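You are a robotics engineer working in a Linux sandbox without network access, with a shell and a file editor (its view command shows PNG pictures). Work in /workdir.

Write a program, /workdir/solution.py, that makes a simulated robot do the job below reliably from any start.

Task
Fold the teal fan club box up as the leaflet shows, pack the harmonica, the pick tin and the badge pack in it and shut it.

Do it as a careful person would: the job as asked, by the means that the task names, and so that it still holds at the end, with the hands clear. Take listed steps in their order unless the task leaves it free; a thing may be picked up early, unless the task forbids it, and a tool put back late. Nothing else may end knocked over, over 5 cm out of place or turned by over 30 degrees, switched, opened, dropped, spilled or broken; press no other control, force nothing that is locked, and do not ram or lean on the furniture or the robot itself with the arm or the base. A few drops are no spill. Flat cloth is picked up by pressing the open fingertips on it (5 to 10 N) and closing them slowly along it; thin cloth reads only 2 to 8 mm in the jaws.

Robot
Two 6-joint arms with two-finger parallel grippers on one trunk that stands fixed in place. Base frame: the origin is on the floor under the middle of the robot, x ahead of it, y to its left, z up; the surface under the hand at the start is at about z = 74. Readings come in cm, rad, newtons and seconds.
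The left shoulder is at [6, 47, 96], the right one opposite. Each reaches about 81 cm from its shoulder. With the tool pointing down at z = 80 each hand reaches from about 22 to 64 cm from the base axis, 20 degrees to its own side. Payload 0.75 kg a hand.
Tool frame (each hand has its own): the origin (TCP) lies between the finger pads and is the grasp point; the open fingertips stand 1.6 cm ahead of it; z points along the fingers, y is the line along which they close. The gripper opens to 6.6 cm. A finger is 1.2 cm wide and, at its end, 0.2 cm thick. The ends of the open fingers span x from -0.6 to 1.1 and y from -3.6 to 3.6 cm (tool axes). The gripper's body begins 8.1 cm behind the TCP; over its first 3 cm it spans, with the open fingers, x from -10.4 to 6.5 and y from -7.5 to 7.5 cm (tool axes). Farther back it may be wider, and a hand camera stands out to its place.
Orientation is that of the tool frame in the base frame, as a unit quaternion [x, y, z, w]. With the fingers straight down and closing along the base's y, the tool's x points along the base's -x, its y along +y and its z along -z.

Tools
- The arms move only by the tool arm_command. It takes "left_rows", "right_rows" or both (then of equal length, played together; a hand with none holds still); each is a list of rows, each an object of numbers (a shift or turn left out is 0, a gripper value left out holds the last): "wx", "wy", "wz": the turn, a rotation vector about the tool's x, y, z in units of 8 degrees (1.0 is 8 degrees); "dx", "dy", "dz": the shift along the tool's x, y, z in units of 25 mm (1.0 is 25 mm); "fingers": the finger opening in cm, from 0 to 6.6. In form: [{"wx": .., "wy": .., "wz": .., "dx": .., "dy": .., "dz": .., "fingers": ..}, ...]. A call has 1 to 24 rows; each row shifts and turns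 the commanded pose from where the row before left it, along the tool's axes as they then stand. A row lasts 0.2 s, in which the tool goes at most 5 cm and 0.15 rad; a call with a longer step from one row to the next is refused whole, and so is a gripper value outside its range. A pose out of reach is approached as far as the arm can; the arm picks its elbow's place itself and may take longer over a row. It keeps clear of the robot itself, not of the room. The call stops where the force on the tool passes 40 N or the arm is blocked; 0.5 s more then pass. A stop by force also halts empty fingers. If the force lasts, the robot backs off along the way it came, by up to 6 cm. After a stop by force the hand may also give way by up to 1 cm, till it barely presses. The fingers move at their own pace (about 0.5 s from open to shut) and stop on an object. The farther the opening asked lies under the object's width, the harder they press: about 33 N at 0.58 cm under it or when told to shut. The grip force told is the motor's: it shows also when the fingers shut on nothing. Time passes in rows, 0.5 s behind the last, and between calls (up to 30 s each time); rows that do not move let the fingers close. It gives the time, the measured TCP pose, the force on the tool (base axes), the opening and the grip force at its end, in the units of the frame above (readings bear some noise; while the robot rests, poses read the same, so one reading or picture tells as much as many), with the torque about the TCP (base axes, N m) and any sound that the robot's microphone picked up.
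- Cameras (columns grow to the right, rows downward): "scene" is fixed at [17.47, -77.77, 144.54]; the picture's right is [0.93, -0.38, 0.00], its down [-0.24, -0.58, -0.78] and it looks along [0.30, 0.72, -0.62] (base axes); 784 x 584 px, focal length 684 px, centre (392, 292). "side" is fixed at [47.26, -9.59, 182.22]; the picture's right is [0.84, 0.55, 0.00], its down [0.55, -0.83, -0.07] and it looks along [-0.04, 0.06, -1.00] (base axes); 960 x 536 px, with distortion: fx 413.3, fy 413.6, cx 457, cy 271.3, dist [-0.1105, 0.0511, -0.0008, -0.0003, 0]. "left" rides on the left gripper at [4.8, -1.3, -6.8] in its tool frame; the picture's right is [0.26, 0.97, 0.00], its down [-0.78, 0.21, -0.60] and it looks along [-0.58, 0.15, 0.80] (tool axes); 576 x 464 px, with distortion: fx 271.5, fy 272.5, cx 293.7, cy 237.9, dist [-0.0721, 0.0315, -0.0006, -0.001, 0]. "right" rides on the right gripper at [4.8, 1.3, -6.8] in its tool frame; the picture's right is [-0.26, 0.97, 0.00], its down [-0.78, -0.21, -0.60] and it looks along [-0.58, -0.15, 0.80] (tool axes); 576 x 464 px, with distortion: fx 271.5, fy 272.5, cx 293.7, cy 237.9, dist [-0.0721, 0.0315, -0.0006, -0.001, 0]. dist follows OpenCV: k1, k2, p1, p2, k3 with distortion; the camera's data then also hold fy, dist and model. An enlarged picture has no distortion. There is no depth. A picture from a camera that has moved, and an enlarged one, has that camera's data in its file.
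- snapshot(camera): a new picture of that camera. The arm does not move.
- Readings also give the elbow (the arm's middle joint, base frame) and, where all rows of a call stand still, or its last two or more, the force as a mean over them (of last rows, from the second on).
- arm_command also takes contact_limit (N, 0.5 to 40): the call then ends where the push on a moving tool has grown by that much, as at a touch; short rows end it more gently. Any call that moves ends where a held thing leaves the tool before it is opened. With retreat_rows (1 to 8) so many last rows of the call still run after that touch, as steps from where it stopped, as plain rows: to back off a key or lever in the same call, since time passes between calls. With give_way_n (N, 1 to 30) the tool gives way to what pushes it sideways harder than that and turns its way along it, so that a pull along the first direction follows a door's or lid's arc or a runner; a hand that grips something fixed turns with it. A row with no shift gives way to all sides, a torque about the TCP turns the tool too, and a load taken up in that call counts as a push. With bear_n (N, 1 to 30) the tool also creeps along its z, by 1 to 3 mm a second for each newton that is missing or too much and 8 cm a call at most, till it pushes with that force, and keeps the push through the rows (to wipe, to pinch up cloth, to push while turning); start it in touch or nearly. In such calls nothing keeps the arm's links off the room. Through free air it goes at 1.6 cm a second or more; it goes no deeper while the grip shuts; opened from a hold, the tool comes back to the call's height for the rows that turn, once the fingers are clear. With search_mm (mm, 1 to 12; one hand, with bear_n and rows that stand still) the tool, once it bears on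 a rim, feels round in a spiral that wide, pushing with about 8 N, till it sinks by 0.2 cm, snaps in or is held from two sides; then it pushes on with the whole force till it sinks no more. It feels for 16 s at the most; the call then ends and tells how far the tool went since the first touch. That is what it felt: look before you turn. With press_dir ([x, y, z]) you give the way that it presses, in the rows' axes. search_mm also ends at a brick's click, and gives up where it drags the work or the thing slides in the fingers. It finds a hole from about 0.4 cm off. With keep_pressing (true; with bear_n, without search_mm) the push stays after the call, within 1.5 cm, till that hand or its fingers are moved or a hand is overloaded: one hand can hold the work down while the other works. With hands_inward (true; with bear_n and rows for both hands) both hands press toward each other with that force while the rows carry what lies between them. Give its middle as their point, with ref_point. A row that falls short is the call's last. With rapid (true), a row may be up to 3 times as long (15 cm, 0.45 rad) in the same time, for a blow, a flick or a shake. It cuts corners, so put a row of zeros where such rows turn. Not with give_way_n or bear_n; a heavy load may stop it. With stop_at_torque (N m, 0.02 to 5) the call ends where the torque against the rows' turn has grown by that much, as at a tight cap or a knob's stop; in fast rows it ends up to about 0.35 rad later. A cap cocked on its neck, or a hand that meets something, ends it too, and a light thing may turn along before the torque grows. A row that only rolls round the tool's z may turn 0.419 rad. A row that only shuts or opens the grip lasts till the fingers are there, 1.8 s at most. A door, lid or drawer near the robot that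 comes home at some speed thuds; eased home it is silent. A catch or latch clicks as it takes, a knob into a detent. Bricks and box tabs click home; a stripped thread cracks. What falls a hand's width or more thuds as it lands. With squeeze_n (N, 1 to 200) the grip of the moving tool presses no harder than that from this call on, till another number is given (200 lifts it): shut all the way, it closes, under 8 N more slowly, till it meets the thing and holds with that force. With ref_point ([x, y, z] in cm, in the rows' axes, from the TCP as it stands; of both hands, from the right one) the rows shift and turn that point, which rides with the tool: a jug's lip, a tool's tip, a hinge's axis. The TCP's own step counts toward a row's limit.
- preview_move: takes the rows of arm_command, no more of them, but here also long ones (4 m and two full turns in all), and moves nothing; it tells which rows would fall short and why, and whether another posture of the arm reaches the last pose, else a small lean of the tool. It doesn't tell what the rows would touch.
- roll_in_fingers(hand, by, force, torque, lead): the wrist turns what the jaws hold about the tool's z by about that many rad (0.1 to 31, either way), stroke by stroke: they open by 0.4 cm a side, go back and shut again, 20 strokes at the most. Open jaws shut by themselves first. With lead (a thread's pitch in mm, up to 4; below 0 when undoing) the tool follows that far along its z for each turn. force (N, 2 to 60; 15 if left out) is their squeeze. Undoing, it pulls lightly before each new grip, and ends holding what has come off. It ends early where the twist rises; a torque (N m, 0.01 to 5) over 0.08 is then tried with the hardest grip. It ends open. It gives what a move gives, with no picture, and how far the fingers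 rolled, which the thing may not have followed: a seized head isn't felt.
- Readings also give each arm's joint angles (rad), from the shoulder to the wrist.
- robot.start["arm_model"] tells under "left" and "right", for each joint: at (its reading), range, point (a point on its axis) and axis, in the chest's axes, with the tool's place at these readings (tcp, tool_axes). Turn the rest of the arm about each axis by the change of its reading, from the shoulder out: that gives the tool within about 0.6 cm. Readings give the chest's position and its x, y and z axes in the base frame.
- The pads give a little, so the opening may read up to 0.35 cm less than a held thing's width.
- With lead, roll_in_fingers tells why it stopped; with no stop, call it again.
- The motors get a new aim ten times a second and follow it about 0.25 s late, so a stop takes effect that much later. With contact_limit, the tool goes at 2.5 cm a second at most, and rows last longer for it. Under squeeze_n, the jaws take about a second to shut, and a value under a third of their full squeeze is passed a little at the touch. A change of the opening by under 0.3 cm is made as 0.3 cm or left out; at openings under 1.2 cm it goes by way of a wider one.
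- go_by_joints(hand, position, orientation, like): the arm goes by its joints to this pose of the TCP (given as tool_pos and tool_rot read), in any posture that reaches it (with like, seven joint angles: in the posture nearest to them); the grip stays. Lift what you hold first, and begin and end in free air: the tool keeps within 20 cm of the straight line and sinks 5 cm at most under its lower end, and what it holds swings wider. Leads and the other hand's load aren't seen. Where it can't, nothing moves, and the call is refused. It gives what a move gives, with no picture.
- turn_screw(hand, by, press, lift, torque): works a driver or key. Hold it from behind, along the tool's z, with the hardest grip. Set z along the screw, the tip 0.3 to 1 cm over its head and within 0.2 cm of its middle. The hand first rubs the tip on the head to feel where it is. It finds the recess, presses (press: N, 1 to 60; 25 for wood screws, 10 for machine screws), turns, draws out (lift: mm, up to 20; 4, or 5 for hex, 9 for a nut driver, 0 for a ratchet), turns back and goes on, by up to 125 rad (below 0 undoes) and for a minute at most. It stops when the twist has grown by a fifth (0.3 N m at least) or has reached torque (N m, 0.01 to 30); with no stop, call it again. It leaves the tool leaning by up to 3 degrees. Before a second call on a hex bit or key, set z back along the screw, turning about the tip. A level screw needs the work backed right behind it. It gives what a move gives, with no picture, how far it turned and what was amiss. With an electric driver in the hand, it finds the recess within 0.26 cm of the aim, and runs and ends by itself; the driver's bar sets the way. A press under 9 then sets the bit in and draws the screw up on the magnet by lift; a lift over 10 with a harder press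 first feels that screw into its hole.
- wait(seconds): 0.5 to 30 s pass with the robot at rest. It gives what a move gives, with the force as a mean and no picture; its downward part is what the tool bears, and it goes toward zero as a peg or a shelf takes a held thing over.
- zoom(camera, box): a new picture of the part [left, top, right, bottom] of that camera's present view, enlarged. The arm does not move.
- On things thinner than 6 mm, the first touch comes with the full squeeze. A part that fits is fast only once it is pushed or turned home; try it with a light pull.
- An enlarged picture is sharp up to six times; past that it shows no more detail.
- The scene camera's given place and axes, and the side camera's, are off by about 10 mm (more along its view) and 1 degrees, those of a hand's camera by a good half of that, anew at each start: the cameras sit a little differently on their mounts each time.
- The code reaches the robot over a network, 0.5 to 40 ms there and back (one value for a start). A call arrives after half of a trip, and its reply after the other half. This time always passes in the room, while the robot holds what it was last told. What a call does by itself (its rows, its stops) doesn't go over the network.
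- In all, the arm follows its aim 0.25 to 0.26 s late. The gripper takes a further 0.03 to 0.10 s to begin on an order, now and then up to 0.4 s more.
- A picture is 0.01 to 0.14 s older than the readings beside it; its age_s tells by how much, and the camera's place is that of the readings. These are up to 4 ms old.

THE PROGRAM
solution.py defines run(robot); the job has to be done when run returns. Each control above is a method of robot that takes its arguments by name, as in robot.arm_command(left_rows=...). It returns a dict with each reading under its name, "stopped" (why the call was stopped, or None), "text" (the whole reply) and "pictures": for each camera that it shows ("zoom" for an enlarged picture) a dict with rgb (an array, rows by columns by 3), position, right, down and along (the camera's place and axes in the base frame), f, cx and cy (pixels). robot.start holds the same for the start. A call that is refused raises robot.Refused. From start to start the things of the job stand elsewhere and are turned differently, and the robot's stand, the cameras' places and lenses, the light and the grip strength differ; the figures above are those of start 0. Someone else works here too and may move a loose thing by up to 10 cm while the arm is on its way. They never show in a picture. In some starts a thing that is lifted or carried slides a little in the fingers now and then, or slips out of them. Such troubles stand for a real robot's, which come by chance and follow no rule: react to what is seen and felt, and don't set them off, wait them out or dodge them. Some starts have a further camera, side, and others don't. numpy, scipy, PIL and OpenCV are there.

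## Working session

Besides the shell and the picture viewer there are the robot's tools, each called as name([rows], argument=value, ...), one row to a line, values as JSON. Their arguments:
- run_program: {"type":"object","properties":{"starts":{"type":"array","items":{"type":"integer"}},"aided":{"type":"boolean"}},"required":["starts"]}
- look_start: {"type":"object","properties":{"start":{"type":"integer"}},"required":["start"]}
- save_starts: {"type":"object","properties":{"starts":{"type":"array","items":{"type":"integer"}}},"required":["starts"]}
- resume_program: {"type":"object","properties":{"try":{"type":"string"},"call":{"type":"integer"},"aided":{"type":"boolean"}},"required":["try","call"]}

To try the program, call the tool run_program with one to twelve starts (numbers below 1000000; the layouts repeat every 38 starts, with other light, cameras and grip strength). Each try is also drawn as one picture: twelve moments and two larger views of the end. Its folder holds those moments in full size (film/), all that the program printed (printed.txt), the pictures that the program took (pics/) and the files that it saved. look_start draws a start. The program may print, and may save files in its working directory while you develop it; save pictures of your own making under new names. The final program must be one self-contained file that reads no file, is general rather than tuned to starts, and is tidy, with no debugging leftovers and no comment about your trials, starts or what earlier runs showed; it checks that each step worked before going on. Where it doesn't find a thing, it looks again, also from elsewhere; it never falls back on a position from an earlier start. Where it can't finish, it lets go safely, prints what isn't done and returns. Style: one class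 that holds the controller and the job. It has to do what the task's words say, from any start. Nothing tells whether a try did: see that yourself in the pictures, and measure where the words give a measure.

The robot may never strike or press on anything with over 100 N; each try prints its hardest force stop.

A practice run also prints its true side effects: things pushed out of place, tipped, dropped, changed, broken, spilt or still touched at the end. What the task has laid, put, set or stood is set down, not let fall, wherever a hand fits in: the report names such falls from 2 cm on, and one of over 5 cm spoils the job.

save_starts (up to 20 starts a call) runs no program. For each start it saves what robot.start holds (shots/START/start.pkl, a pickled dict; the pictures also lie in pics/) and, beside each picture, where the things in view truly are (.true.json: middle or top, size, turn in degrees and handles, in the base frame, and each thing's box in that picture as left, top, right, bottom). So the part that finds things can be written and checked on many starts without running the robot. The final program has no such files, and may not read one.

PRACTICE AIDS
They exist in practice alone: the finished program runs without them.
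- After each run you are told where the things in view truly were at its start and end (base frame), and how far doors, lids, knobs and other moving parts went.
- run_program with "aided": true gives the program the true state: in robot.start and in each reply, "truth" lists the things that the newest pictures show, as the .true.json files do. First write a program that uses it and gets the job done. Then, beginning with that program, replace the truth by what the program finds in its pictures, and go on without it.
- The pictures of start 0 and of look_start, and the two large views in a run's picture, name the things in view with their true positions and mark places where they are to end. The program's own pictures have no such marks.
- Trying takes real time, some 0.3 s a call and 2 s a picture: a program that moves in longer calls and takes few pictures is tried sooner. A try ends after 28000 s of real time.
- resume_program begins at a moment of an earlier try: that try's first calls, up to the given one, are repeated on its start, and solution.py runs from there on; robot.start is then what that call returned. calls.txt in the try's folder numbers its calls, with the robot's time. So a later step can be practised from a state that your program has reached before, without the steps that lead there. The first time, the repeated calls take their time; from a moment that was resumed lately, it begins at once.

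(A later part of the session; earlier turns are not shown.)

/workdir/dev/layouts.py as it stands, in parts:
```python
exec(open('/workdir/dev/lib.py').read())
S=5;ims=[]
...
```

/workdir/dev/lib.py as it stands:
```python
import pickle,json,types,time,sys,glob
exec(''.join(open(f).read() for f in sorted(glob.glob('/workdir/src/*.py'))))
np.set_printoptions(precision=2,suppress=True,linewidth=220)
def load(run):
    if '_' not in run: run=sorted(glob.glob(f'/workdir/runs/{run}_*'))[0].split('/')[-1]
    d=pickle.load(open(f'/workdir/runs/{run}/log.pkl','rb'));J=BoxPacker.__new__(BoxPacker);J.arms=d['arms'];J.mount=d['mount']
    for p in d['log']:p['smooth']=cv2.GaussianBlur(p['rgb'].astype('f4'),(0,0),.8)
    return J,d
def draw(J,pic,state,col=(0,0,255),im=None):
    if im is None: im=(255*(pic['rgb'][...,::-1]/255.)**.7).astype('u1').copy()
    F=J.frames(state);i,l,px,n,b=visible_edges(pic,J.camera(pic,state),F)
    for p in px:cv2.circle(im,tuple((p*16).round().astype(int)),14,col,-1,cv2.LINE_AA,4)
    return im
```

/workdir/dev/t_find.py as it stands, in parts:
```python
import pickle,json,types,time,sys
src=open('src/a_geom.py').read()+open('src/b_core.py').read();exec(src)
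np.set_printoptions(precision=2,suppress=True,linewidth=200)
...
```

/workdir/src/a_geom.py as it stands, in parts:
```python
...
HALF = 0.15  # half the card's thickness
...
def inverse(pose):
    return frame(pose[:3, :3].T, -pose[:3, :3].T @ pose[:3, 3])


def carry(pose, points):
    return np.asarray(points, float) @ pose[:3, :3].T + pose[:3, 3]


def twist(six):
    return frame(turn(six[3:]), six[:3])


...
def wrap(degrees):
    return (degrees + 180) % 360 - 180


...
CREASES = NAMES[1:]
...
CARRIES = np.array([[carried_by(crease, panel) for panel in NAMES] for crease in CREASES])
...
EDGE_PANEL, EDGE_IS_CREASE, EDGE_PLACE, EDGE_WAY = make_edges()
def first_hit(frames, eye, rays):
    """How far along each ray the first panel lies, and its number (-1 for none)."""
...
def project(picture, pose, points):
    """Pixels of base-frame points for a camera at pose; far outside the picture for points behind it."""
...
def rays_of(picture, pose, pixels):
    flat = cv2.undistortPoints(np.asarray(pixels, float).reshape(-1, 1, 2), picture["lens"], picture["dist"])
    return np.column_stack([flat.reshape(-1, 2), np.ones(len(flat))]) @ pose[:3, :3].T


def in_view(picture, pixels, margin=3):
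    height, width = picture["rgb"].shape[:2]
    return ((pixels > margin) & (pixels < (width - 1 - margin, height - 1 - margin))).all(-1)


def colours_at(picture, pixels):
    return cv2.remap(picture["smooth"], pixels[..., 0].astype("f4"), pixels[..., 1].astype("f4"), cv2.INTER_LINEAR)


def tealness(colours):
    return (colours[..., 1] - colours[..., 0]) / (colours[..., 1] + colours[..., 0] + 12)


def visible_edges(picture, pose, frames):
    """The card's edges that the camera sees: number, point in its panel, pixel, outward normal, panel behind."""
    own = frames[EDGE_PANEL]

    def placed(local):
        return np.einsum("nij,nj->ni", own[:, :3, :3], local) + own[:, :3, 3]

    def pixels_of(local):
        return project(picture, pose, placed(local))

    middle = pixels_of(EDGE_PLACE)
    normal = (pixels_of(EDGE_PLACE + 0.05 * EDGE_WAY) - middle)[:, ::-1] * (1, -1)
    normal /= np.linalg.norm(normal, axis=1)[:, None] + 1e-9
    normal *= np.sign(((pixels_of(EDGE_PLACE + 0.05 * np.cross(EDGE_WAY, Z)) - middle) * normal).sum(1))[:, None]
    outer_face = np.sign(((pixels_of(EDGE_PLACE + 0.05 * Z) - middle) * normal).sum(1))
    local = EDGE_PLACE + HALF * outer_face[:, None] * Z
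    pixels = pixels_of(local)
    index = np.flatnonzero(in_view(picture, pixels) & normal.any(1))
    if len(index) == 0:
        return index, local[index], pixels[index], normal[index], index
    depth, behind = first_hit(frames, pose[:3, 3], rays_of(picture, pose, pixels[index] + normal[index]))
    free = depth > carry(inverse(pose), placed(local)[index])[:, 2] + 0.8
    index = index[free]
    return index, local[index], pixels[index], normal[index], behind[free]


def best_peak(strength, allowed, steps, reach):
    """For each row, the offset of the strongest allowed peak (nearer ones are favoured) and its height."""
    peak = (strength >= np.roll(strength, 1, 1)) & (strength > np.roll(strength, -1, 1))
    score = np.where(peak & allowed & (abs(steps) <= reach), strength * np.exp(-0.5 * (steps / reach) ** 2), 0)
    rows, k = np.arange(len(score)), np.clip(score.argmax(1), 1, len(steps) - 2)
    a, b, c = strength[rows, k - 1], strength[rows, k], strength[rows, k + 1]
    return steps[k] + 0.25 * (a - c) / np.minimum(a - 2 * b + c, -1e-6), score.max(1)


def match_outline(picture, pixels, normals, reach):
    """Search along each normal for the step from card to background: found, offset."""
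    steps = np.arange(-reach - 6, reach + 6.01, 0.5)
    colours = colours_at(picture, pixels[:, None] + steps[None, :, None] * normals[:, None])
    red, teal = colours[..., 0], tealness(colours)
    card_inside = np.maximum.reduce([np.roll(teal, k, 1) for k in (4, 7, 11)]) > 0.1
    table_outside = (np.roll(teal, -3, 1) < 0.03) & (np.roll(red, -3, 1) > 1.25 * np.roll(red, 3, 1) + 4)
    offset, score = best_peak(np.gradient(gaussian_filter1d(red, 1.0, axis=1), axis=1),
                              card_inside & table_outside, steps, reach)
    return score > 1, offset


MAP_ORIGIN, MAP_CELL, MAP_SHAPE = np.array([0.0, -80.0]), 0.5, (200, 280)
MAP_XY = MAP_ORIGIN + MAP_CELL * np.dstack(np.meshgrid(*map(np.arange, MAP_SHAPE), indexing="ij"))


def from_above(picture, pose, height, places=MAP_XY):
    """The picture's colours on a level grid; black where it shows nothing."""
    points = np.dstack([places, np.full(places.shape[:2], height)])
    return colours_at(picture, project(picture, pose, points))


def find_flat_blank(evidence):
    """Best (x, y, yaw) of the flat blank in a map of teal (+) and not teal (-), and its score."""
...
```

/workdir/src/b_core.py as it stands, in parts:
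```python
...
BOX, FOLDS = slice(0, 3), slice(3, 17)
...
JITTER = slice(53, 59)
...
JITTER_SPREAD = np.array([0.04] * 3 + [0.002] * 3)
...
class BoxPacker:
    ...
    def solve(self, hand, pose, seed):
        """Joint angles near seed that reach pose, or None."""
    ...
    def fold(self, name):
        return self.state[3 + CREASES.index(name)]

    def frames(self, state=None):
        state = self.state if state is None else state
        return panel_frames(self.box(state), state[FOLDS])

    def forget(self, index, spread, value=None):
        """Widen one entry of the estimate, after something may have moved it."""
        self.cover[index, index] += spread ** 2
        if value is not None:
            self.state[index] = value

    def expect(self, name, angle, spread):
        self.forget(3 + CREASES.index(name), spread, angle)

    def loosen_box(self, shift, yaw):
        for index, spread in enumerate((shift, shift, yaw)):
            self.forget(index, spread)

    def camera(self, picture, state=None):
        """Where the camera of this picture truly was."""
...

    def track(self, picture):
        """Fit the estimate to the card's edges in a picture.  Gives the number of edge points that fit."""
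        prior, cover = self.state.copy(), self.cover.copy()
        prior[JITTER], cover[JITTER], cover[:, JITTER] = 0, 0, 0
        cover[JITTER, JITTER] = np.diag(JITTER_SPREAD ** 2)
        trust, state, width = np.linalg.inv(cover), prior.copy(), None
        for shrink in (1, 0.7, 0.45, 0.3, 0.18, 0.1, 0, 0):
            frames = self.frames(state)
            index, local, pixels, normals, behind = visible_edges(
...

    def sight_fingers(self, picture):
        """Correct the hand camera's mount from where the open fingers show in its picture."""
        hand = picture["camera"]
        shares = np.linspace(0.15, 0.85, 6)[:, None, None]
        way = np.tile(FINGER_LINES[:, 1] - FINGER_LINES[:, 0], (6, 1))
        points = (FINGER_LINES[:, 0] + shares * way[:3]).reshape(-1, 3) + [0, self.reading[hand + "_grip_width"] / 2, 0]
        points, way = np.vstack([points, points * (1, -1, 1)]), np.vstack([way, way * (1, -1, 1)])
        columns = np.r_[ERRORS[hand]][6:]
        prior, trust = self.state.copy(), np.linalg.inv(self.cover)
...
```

View /tmp/a.png

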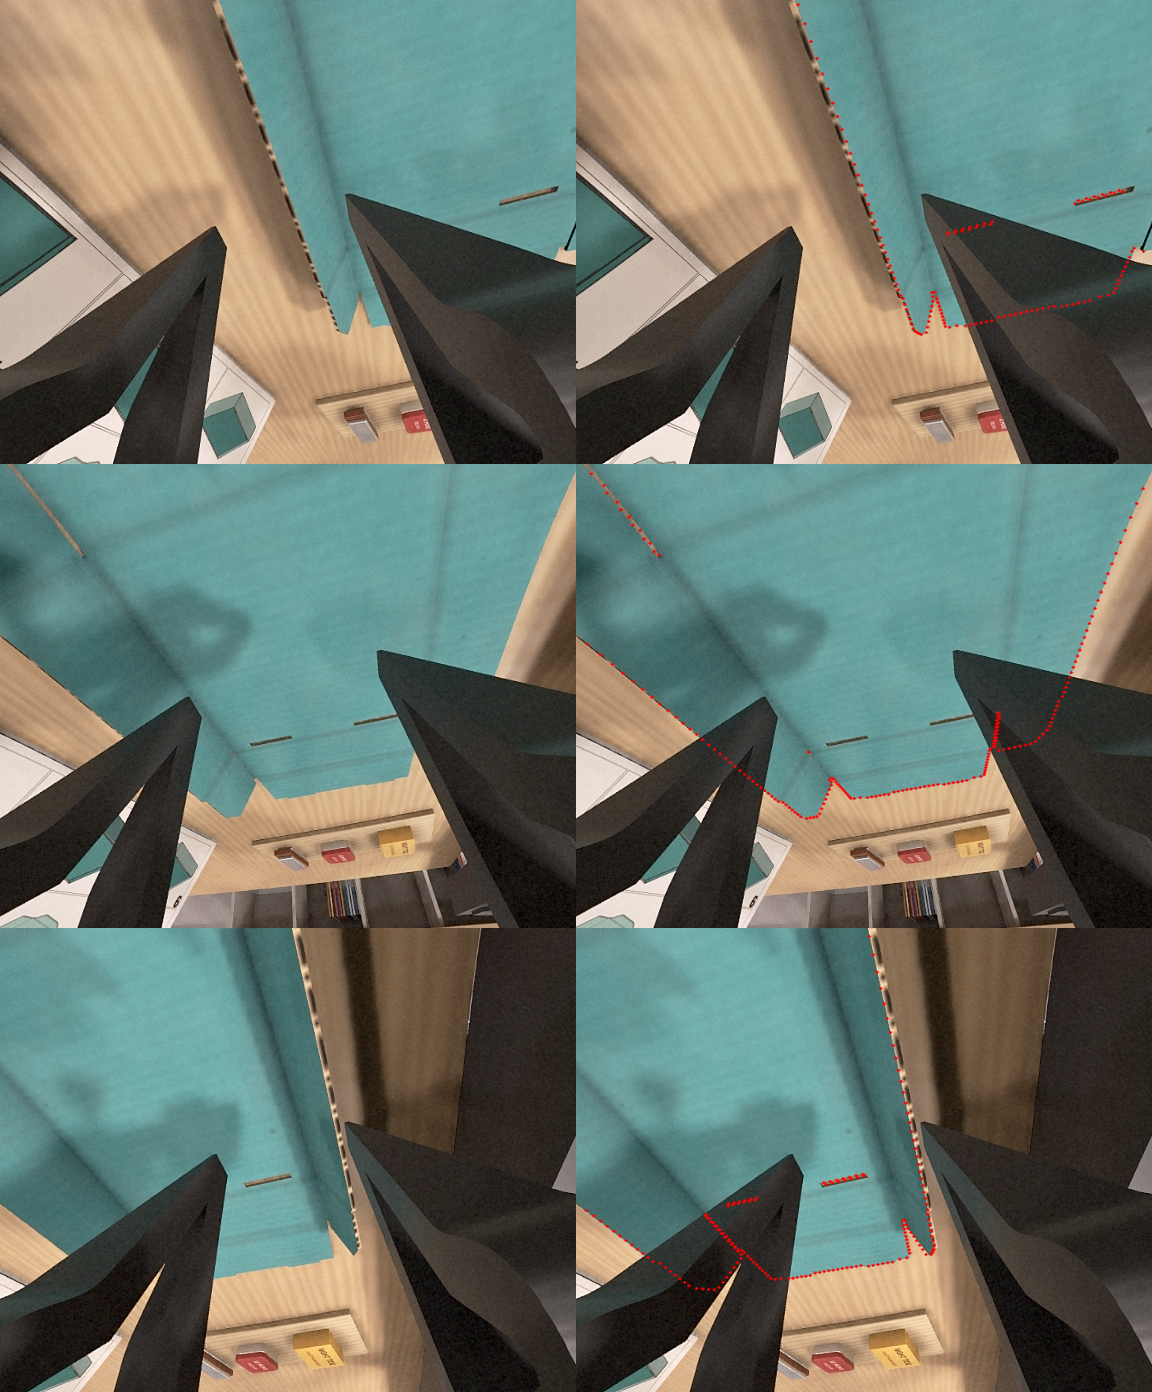

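```bash
cd /workdir && cat > /tmp/v.py <<'E'
import sys;sys.path.insert(0,'/workdir/dev')
from lib import *
J,d=load('020')
ims=[]
for p in d['log']:
    if p['camera']=='right' and p['call'] in (5,7,9,13):
        ims+= [(255*(p['rgb'][...,::-1]/255.)**.7).astype('u1')]
cv2.imwrite('/tmp/a.png',np.vstack([np.hstack(ims[i:i+2]) for i in range(0,len(ims),2)]))
E
python3 /tmp/v.py
```

```text
(no output)
```

View /tmp/a.png

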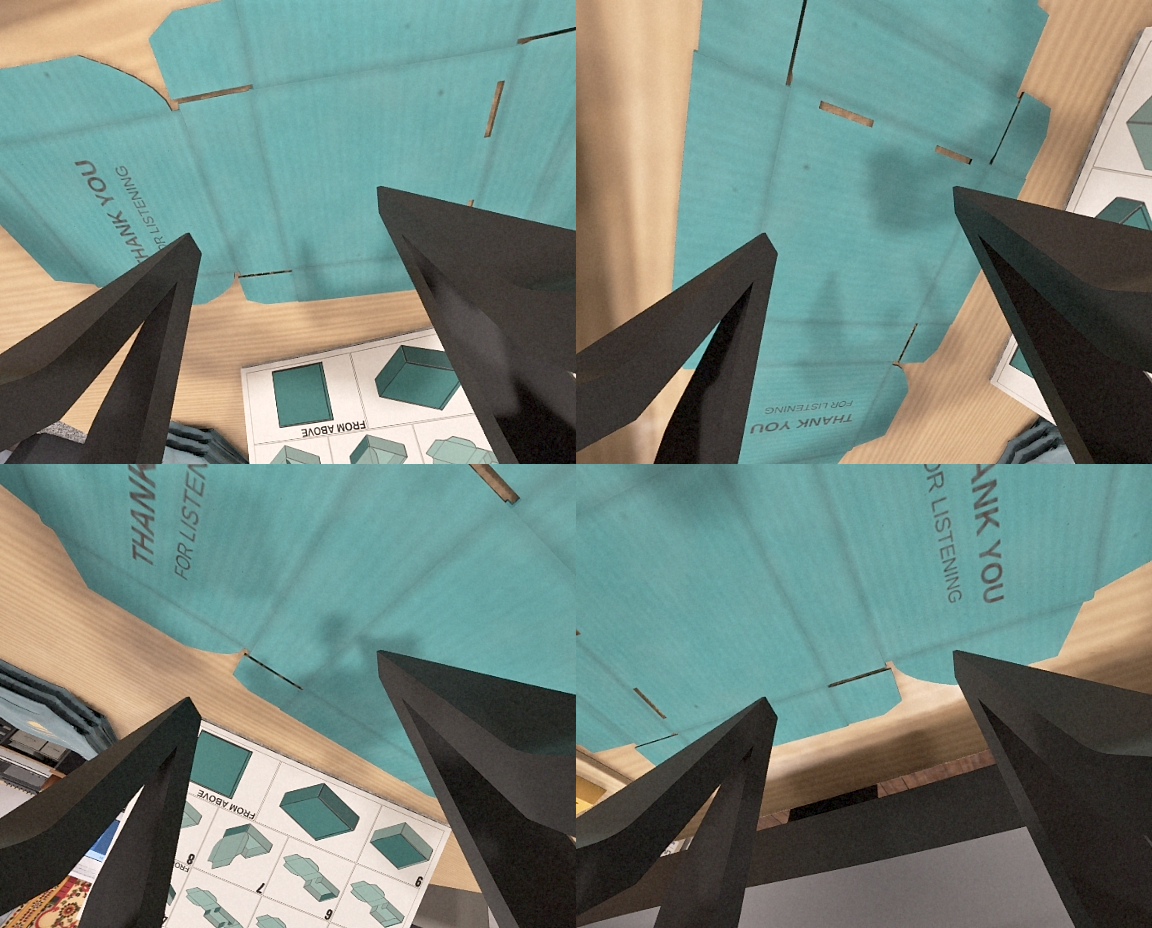

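```bash
cd /workdir && cp -r src src_v1 && python3 - <<'E'
s=open('src/a_geom.py').read()
i=s.index("def visible_edges(");k=s.index("def best_peak(")
s=s[:i]+'''def visible_edges(picture, pose, frames, wanted=True):
    """Where the camera sees a teal face end: edge number, point in its panel, pixel, outward normal."""
    own = frames[EDGE_PANEL]

    def placed(local):
        return np.einsum("nij,nj->ni", own[:, :3, :3], local) + own[:, :3, 3]

    def pixels_of(local):
        return project(picture, pose, placed(local))

    middle = pixels_of(EDGE_PLACE)
    normal = (pixels_of(EDGE_PLACE + 0.05 * EDGE_WAY) - middle)[:, ::-1] * (1, -1)
    normal /= np.linalg.norm(normal, axis=1)[:, None] + 1e-9
    normal *= np.sign(((pixels_of(EDGE_PLACE + 0.05 * np.cross(EDGE_WAY, Z)) - middle) * normal).sum(1))[:, None]
    face = np.sign(((pose[:3, 3] - own[:, :3, 3]) * own[:, :3, 2]).sum(1))
    cut_width = 2 * ((pixels_of(EDGE_PLACE - HALF * face[:, None] * Z) - middle) * normal).sum(1)
    face = np.where(EDGE_IS_CREASE & (cut_width > 0), -face, face)
    cut_width = np.where(EDGE_IS_CREASE, 0, np.maximum(cut_width, 0))
    local = EDGE_PLACE + HALF * face[:, None] * Z
    pixels = pixels_of(local)
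    index = np.flatnonzero(in_view(picture, pixels) & normal.any(1) & wanted)
    if len(index):
        beyond = pixels[index] + (cut_width[index, None] + 1) * normal[index]
        depth, behind = first_hit(frames, pose[:3, 3], rays_of(picture, pose, beyond))
        free = depth > carry(inverse(pose), placed(local)[index])[:, 2] + 0.8
        index = index[free & ((behind < 0) | (cut_width[index] > 1.5))]
    return index, local[index], pixels[index], normal[index]


'''+s[k:]
i=s.index("def match_outline(");k=s.index("MAP_ORIGIN,")
s=s[:i]+'''def match_outline(picture, pixels, normals, reach):
    """Search along each normal for the end of the teal: found, offset."""
    steps = np.arange(-np.max(reach) - 6, np.max(reach) + 6.01, 0.5)
    colours = colours_at(picture, pixels[:, None] + steps[None, :, None] * normals[:, None])
    red, teal = colours[..., 0], tealness(colours)
    inside, red_inside = np.roll(teal, 4, 1), np.roll(red, 4, 1)
    tan_outside = np.max([(np.roll(teal, -k, 1) < 0.5 * inside) & (np.roll(red, -k, 1) > 1.05 * red_inside)
                          for k in (2, 4, 7)], 0)
    fall = np.gradient(gaussian_filter1d(red - colours[..., 1], 1.0, axis=1), axis=1)
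    offset, score = best_peak(fall, (inside > 0.1) & tan_outside, steps, np.reshape(reach, (-1, 1)))
    return score > 1, offset


def edge_votes(picture, pixels, normals):
    """How well the picture bears out these edges."""
    if len(pixels) == 0:
        return 0
    found = match_outline(picture, pixels, normals, 4.0)[0]
    inside = colours_at(picture, (pixels - 5 * normals)[None])[0]
    return np.where(found, 1, -0.3 * (tealness(inside) > 0.1) - (tealness(inside) < -0.06) * (inside[:, 0] > 70)).sum()


'''+s[k:]
open('src/a_geom.py','w').write(s)
s=open('src/b_core.py').read()
i=s.index("    def track(");k=s.index("    def sight_fingers(")
s=s[:i]+'''    def fit(self, picture, prior, cover, state, wanted):
        """Refine state on the wanted edges.  Gives the state, its covariance and how many edge points fit."""
        trust, result = np.linalg.inv(cover), (prior, cover, 0)
        for shrink in (1, 0.7, 0.45, 0.3, 0.18, 0.1, 0, 0):
            index, local, pixels, normals = visible_edges(
                picture, self.camera(picture, state) @ twist(state[JITTER]), self.frames(state), wanted)
            if len(index) < 12:
                return prior, cover, 0
            panels = EDGE_PANEL[index]

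            def placed(guess):
                own = self.frames(guess)[panels]
                return np.einsum("nij,nj->ni", own[:, :3, :3], local) + own[:, :3, 3]

            slopes = self.slopes(picture, state, placed(state), normals, panels)
            width = np.sqrt(np.einsum("ni,ij,nj->n", slopes, cover, slopes))
            reach = np.maximum(3.0, shrink * np.minimum(50, 2.2 * width))
            found, offset = match_outline(picture, pixels, normals, reach)
            found &= abs(offset - slopes @ (prior - state)) < 3.5 * width + 2
            if found.sum() < 12:
                return prior, cover, 0
            goal = pixels + offset[:, None] * normals
            for sharpness in (3, 5, 8):
                scale = np.maximum(0.7, reach / sharpness)
                pose = self.camera(picture, state) @ twist(state[JITTER])
                miss = ((project(picture, pose, placed(state)) - goal) * normals).sum(1)
                weight = found / (1 + (miss / scale) ** 2) / (2 * scale) ** 2
                total = trust + slopes.T @ (slopes * weight[:, None])
                state = state - np.linalg.solve(total, slopes.T @ (weight * miss) + trust @ (state - prior))
            result = state, np.linalg.inv(total), int((found & (abs(miss) < 1.5)).sum())
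        return result

    def track(self, picture):
        """Fit the estimate to the card's edges in a picture.  Gives the number of edge points that fit."""
        prior, cover = self.state.copy(), self.cover.copy()
        prior[JITTER], cover[JITTER], cover[:, JITTER] = 0, 0, 0
        cover[JITTER, JITTER] = np.diag(JITTER_SPREAD ** 2)
        spread = np.sqrt(np.diag(cover)[FOLDS])
        doubtful = spread > 5

        def known():
            return ~CARRIES[doubtful].any(0)[EDGE_PANEL]

        state, new_cover, count = self.fit(picture, prior, cover, prior, known())
        pose = self.camera(picture, state) @ twist(state[JITTER])
        found_one = False
        for k in np.flatnonzero(doubtful):
            doubtful[k] = False
            wanted, votes = known() & CARRIES[k][EDGE_PANEL], []
            angles = np.arange(max(0, prior[3 + k] - 3 * spread[k]), min(180, prior[3 + k] + 3 * spread[k]), 2.0)
            for angle in angles:
                guess = np.where(np.arange(len(state)) == 3 + k, angle, state)
                votes.append(edge_votes(picture, *visible_edges(picture, pose, self.frames(guess), wanted)[2:])
                             - 0.5 * ((angle - prior[3 + k]) / spread[k]) ** 2)
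            doubtful[k] = max(votes) < 4
            if not doubtful[k]:
                state, found_one = state.copy(), True
                state[3 + k] = prior[3 + k] = angles[np.argmax(votes)]
                cover[3 + k], cover[:, 3 + k] = 0, 0
                cover[3 + k, 3 + k] = 3 ** 2
        if found_one:
            state, new_cover, count = self.fit(picture, prior, cover, state, known())
        self.state, self.cover = state, new_cover
        return count

'''+s[k:]
s=s.replace('''    def expect(self, name, angle, spread):
        self.forget(3 + CREASES.index(name), spread, angle)''','''    def expect(self, name, angle, spread):
        k = 3 + CREASES.index(name)
        self.cover[k], self.cover[:, k] = 0, 0
        self.forget(k, spread, angle)

    def doubt(self, name):
        k = 3 + CREASES.index(name)
        return np.sqrt(self.cover[k, k])''')
open('src/b_core.py','w').write(s)
s=open('dev/lib.py').read().replace("i,l,px,n,b=","i,l,px,n=");open('dev/lib.py','w').write(s)
E
cat > dev/replay.py <<'E'
import sys;sys.path.insert(0,'/workdir/dev')
from lib import *
# replay all tracked pictures of runs in sequence with current tracker
J=None
for run in sys.argv[1:]:
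    K,d=load(run)
    for p in d['log']:
        if 'after' not in p: continue
        if J is None: J=K;J.state,J.cover=p['state'].copy(),p['cover'].copy()
        else:
            keep=np.r_[17:59]
            J.state[:17]=p['state'][:17]
            for k in range(17):
                if p['cover'][k,k]>1.3*last[k,k]: J.cover[k,k]+=p['cover'][k,k]
        t=time.time();n=J.track(p);last=np.diag(np.minimum(np.diag(J.cover)*0+np.diag(p['cover']),np.diag(p['cover'])))
        b=p['truth'].get('box');T=p['truth']
        print(p['call'],p['camera'],p['n'],n,p['after'][:3],J.state[:3],b and (b['centre'][:2],wrap(b['yaw']+180)),{k:(round(J.fold(k),1),round(T[k]['now'],1)) for k in CREASES if k in T and (T[k]['now']>2 or abs(J.fold(k))>2)},round(time.time()-t,1))
E
python3 dev/replay.py 020 021
```

```text
5 right 131 145 [40.84 -9.72 -5.94] [40.74 -9.79 -5.95] ([39.8, -9.8], -6.0) {} 0.1
7 right 169 177 [40.66 -9.56 -5.82] [40.68 -9.55 -5.8 ] ([39.8, -9.8], -6.0) {} 0.1
9 right 110 110 [40.84 -9.68 -5.62] [40.79 -9.66 -5.71] ([39.8, -9.8], -6.0) {} 0.1
11 right 87 89 [40.64 -9.67 -5.79] [40.71 -9.67 -5.71] ([39.8, -9.8], -6.0) {} 0.1
13 right 89 92 [40.63 -9.75 -5.73] [40.65 -9.77 -5.71] ([39.8, -9.8], -6.0) {} 0.1
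15 right 86 97 [40.57 -9.75 -5.77] [40.61 -9.75 -5.76] ([39.8, -9.8], -6.0) {} 0.1
18 right 114 112 [40.72 -9.7  -5.75] [40.72 -9.69 -5.75] ([39.8, -9.8], -6.0) {} 0.1
27 right 98 98 [ 36.69 -19.09  -0.63] [ 36.52 -19.09  -0.78] ([35.8, -19.0], -1.0) {} 0.1
34 right 95 109 [ 36.1 -20.1  -0.2] [ 36.   -20.23  -0.17] ([35.2, -20.2], 0.0) {} 0.1
37 right 58 76 [ 36.15 -20.09  -0.29] [ 36.03 -20.14  -0.2 ] ([35.2, -20.2], 0.0) {} 0.1
49 right 36 65 [ 36.29 -20.12  -0.81] [ 36.13 -20.18  -0.23] ([35.2, -20.2], 0.0) {'far': (np.float64(-0.4), 5.0)} 0.1
37 right 53 77 [ 36.17 -20.11  -0.25] [ 36.06 -20.14  -0.18] ([35.2, -20.2], 0.0) {} 0.1
61 right 53 74 [ 36.07 -20.32  -0.54] [ 35.83 -20.33  -0.51] ([35.1, -20.3], -1.0) {} 0.1
84 right 32 62 [ 36.25 -20.47  -1.09] [ 36.06 -20.4   -0.58] ([35.1, -20.5], -1.0) {'far': (np.float64(-0.4), 9.1)} 0.1
118 right 54 8 [ 38.69 -20.53   0.18] [ 39.98 -19.55  -1.06] ([37.6, -20.6], 1.0) {'far': (np.float64(84.3), 64.9)} 0.1
121 right 120 117 [ 38.62 -20.53   0.31] [ 38.68 -20.55   0.31] ([37.6, -20.6], 1.0) {'far': (np.float64(68.6), 64.9)} 0.1
128 right 113 115 [ 39.4  -20.37   0.76] [ 39.32 -20.45   0.88] ([38.5, -20.3], 1.0) {'far': (np.float64(68.6), 64.8)} 0.1
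131 right 83 90 [ 39.33 -20.22   0.73] [ 39.3  -20.33   0.79] ([38.5, -20.3], 1.0) {'far': (np.float64(68.8), 64.8)} 0.1
155 right 75 77 [ 39.15 -19.71   1.41] [ 39.13 -19.81   1.56] ([38.3, -20.1], 1.0) {'near': (np.float64(-0.1), 8.5), 'far': (np.float64(68.6), 64.4)} 0.1
181 right 94 85 [ 35.38 -19.86   1.36] [ 35.21 -19.88   1.13] ([34.6, -20.1], 1.0) {'near': (np.float64(68.0), 65.7), 'far': (np.float64(68.6), 63.9)} 0.2
```

```bash
cd /workdir && cat > /tmp/v.py <<'E'
import sys;sys.path.insert(0,'/workdir/dev')
from lib import *
J,d=load('021')
ims=[]
for p in d['log']:
    if p['camera']=='right' and p['call'] in (118,121,128,181):
        J.state,J.cover=p['after'].copy(),p['cover'].copy()
        J.loosen_box(.3,1)
        J.expect('far',66,4.5)
        if p['call']==181:J.expect('near',66,4.5)
        n=J.track(p);print(p['call'],n,J.state[:3],J.fold('far'),J.doubt('far'),J.fold('near'))
        a=draw(J,p,J.state)
        J.state,J.cover=p['after'].copy(),p['cover'].copy()
        J.loosen_box(.3,1)
        J.expect('far',64.8,.01)
        if p['call']==181:J.expect('near',65.7,.01)
        n=J.track(p);print('   ',n,J.state[:3])
        ims.append(draw(J,p,J.state,(255,0,0),a))
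cv2.imwrite('/tmp/a.png',np.vstack([np.hstack(ims[i:i+2]) for i in range(0,len(ims),2)]))
E
python3 /tmp/v.py
```

```text
118 73 [ 38.62 -20.57   0.5 ] 65.54243802533415 0.7131966002685504 -0.07447691212806216
    74 [ 38.56 -20.56   0.42]
121 126 [ 38.54 -20.56   0.57] 65.94264649049019 0.8969652010818091 -0.12750932508127724
    123 [ 38.52 -20.49   0.53]
128 123 [ 39.38 -20.31   0.76] 65.27420684473773 0.9785876910235453 -0.13096904141640908
    123 [ 39.37 -20.28   0.74]
181 104 [ 35.38 -19.95   1.26] 66.02209439369922 3.2450248166496336 66.28785119873876
    104 [ 35.43 -19.91   1.34]
```

View /tmp/a.png

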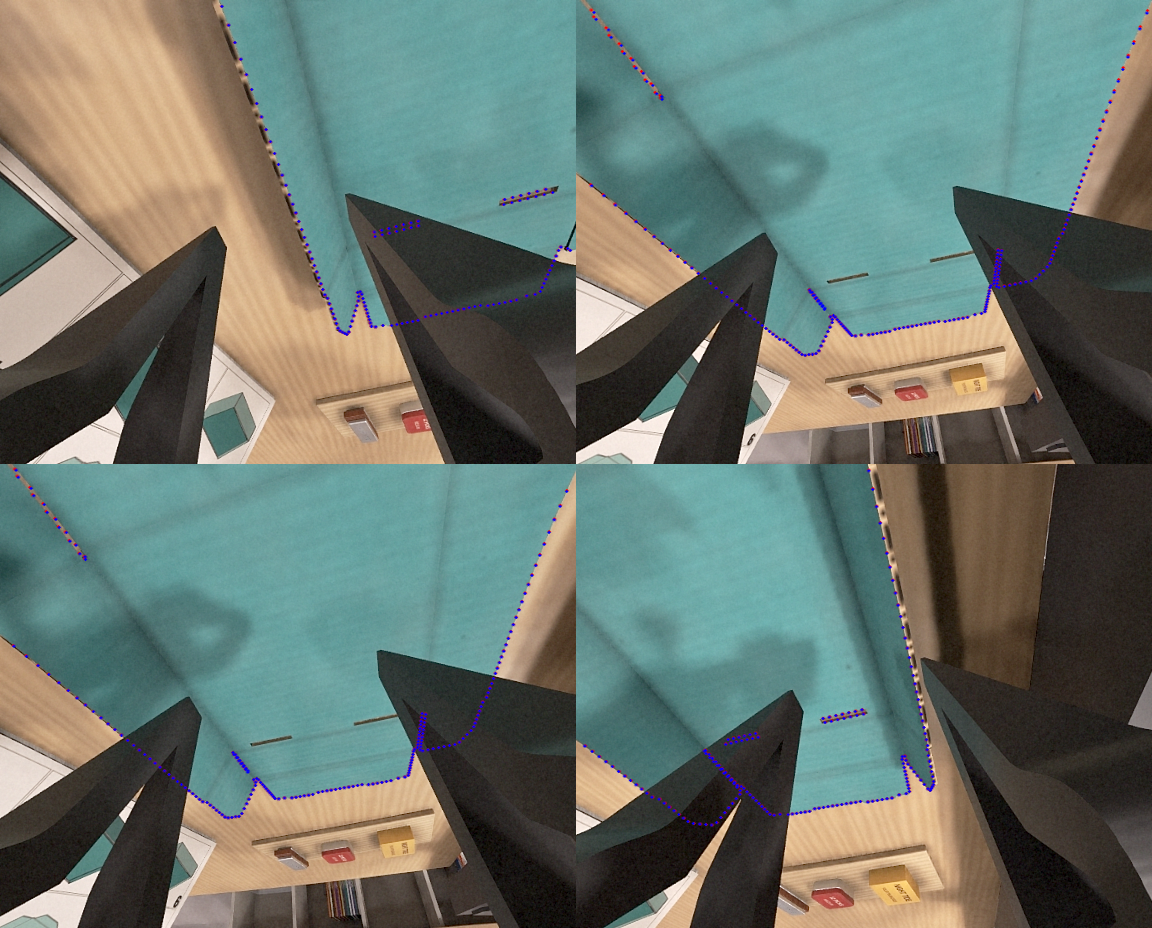

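```bash
cd /workdir && cat dev/mock.py
```

```text
# kinematic dry run of solution.py: mock.py START [true box x y yaw]
import sys,pickle,os,io,contextlib,json
import numpy as np
G={};exec(open('/workdir/solution.py').read(),G);globals().update({k:v for k,v in G.items() if not k.startswith('__')})
os.makedirs('/tmp/mock',exist_ok=True);os.chdir('/tmp/mock')
def hull(w):
    b=[(x,y,z) for x in(-3,3) for y in(-7.5,0,7.5) for z in(-8.1,-11)]+[(x,y,z) for x in(-10.4,-6) for y in(-2.2,2.2) for z in(-8.1,-13)]+[(6.5,y,z) for y in(-2,2) for z in(-6,-8)]
    return np.array(b+[(x,s*(w/2+3),-4) for x in(-2.9,2.9) for s in(-1,1)]+[(x,y,z) for x in(-2.5,2.5) for y in(-2.5,2.5) for z in(-15,-20)],float)
class Mock:
    Refused=RuntimeError
    def __init__(s,d):
        d['truth']=[dict(name=n,now=60) for n in CREASES]
        s.start=d;s.J=BoxPacker(s);s.q={h:s.J.read_joints(h) for h in HANDS};s.c={h:s.J.read_pose(h) for h in HANDS};s.w={h:6.6 for h in HANDS};s.t=0;s.n=0
        if SAVED:
            v=pickle.loads(zlib.decompress(base64.b64decode(SAVED)));s.c=dict(v['command']);s.q=dict(v['aim']);s.w={h:v['reading'][h+'_grip_width'] for h in HANDS};s.n=v['n0']
    def reply(s):
        s.n+=1;r=dict(s.start,time=s.t,text='',stopped=None);r.pop('truth',0)
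        for h in HANDS:
            q=s.q[h]-s.J.softness(h,s.q[h]).mean(0);T=s.J.forward(h,q)[0]
            r.update({h+'_tool_pos':T[:3,3],h+'_tool_rot':Rotation.from_matrix(T[:3,:3]).as_quat(),h+'_joint angles':np.insert(q,2,0),h+'_grip_width':s.w[h]})
        return r
    def arm_command(s,left_rows=None,right_rows=None,**k):
        R=dict(left=left_rows,right=right_rows);n=max(len(r or[]) for r in R.values());assert n<=24;worst=[99,99,99]
        for i in range(n):
            for h in HANDS:
                if R[h]:
                    r=R[h][i];x=np.r_[[r.get(a,0)*2.5 for a in('dx','dy','dz')],[np.radians(r.get(a,0)*8) for a in('wx','wy','wz')]]
                    assert np.linalg.norm(x[:3])<=5 and np.linalg.norm(x[3:])<=.15
                    s.c[h]=s.c[h]@twist(x);q=s.J.solve(h,s.c[h],s.q[h]);s.w[h]=r.get('fingers',s.w[h])
                    if q is None:print('MOCK unreachable',s.n+1,h)
                    else:s.q[h]=q
            P={h:carry(s.c[h],hull(s.w[h])) for h in HANDS};A=np.vstack(list(P.values()))
            worst=np.minimum(worst,[np.linalg.norm(P['left'][:,None]-P['right'],axis=2).min(),np.hypot(np.maximum(A[:,0]-18.5,0),np.maximum(A[:,2]-83,0)).min(),A[:,2].min()-74])
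        if (worst<[3.5,1.2,1.5]).any():print('MOCK call',s.n+1,'hands/stand/table',worst)
        s.t+=.5+.2*n;return s.reply()
    def go_by_joints(s,hand,position,orientation,like=None):
        s.c[hand]=frame(Rotation.from_quat(orientation).as_matrix(),position);s.q[hand]=s.J.solve(hand,s.c[hand],s.q[hand]);return s.reply()
    def snapshot(s,camera):
        s.n+=1;p=s.start['pictures'][camera];return dict(text='',stopped=None,pictures={camera:dict(p,rgb=p['rgb']*0)})
    def wait(s,seconds):return s.reply()
m=Mock(pickle.load(open(f'/workdir/shots/{sys.argv[1]}/start.pkl','rb')));buf=io.StringIO()
G['MOCK']=True
with contextlib.redirect_stdout(buf):run(m)
o=buf.getvalue();i=o.find('Traceback')
print('\n'.join(l for l in o.split('\n') if l.startswith('MOCK') or 'checkpoint' in l));print(o[i:].strip()[-900:] if i>=0 else 'ok',m.n,round(m.t))
```

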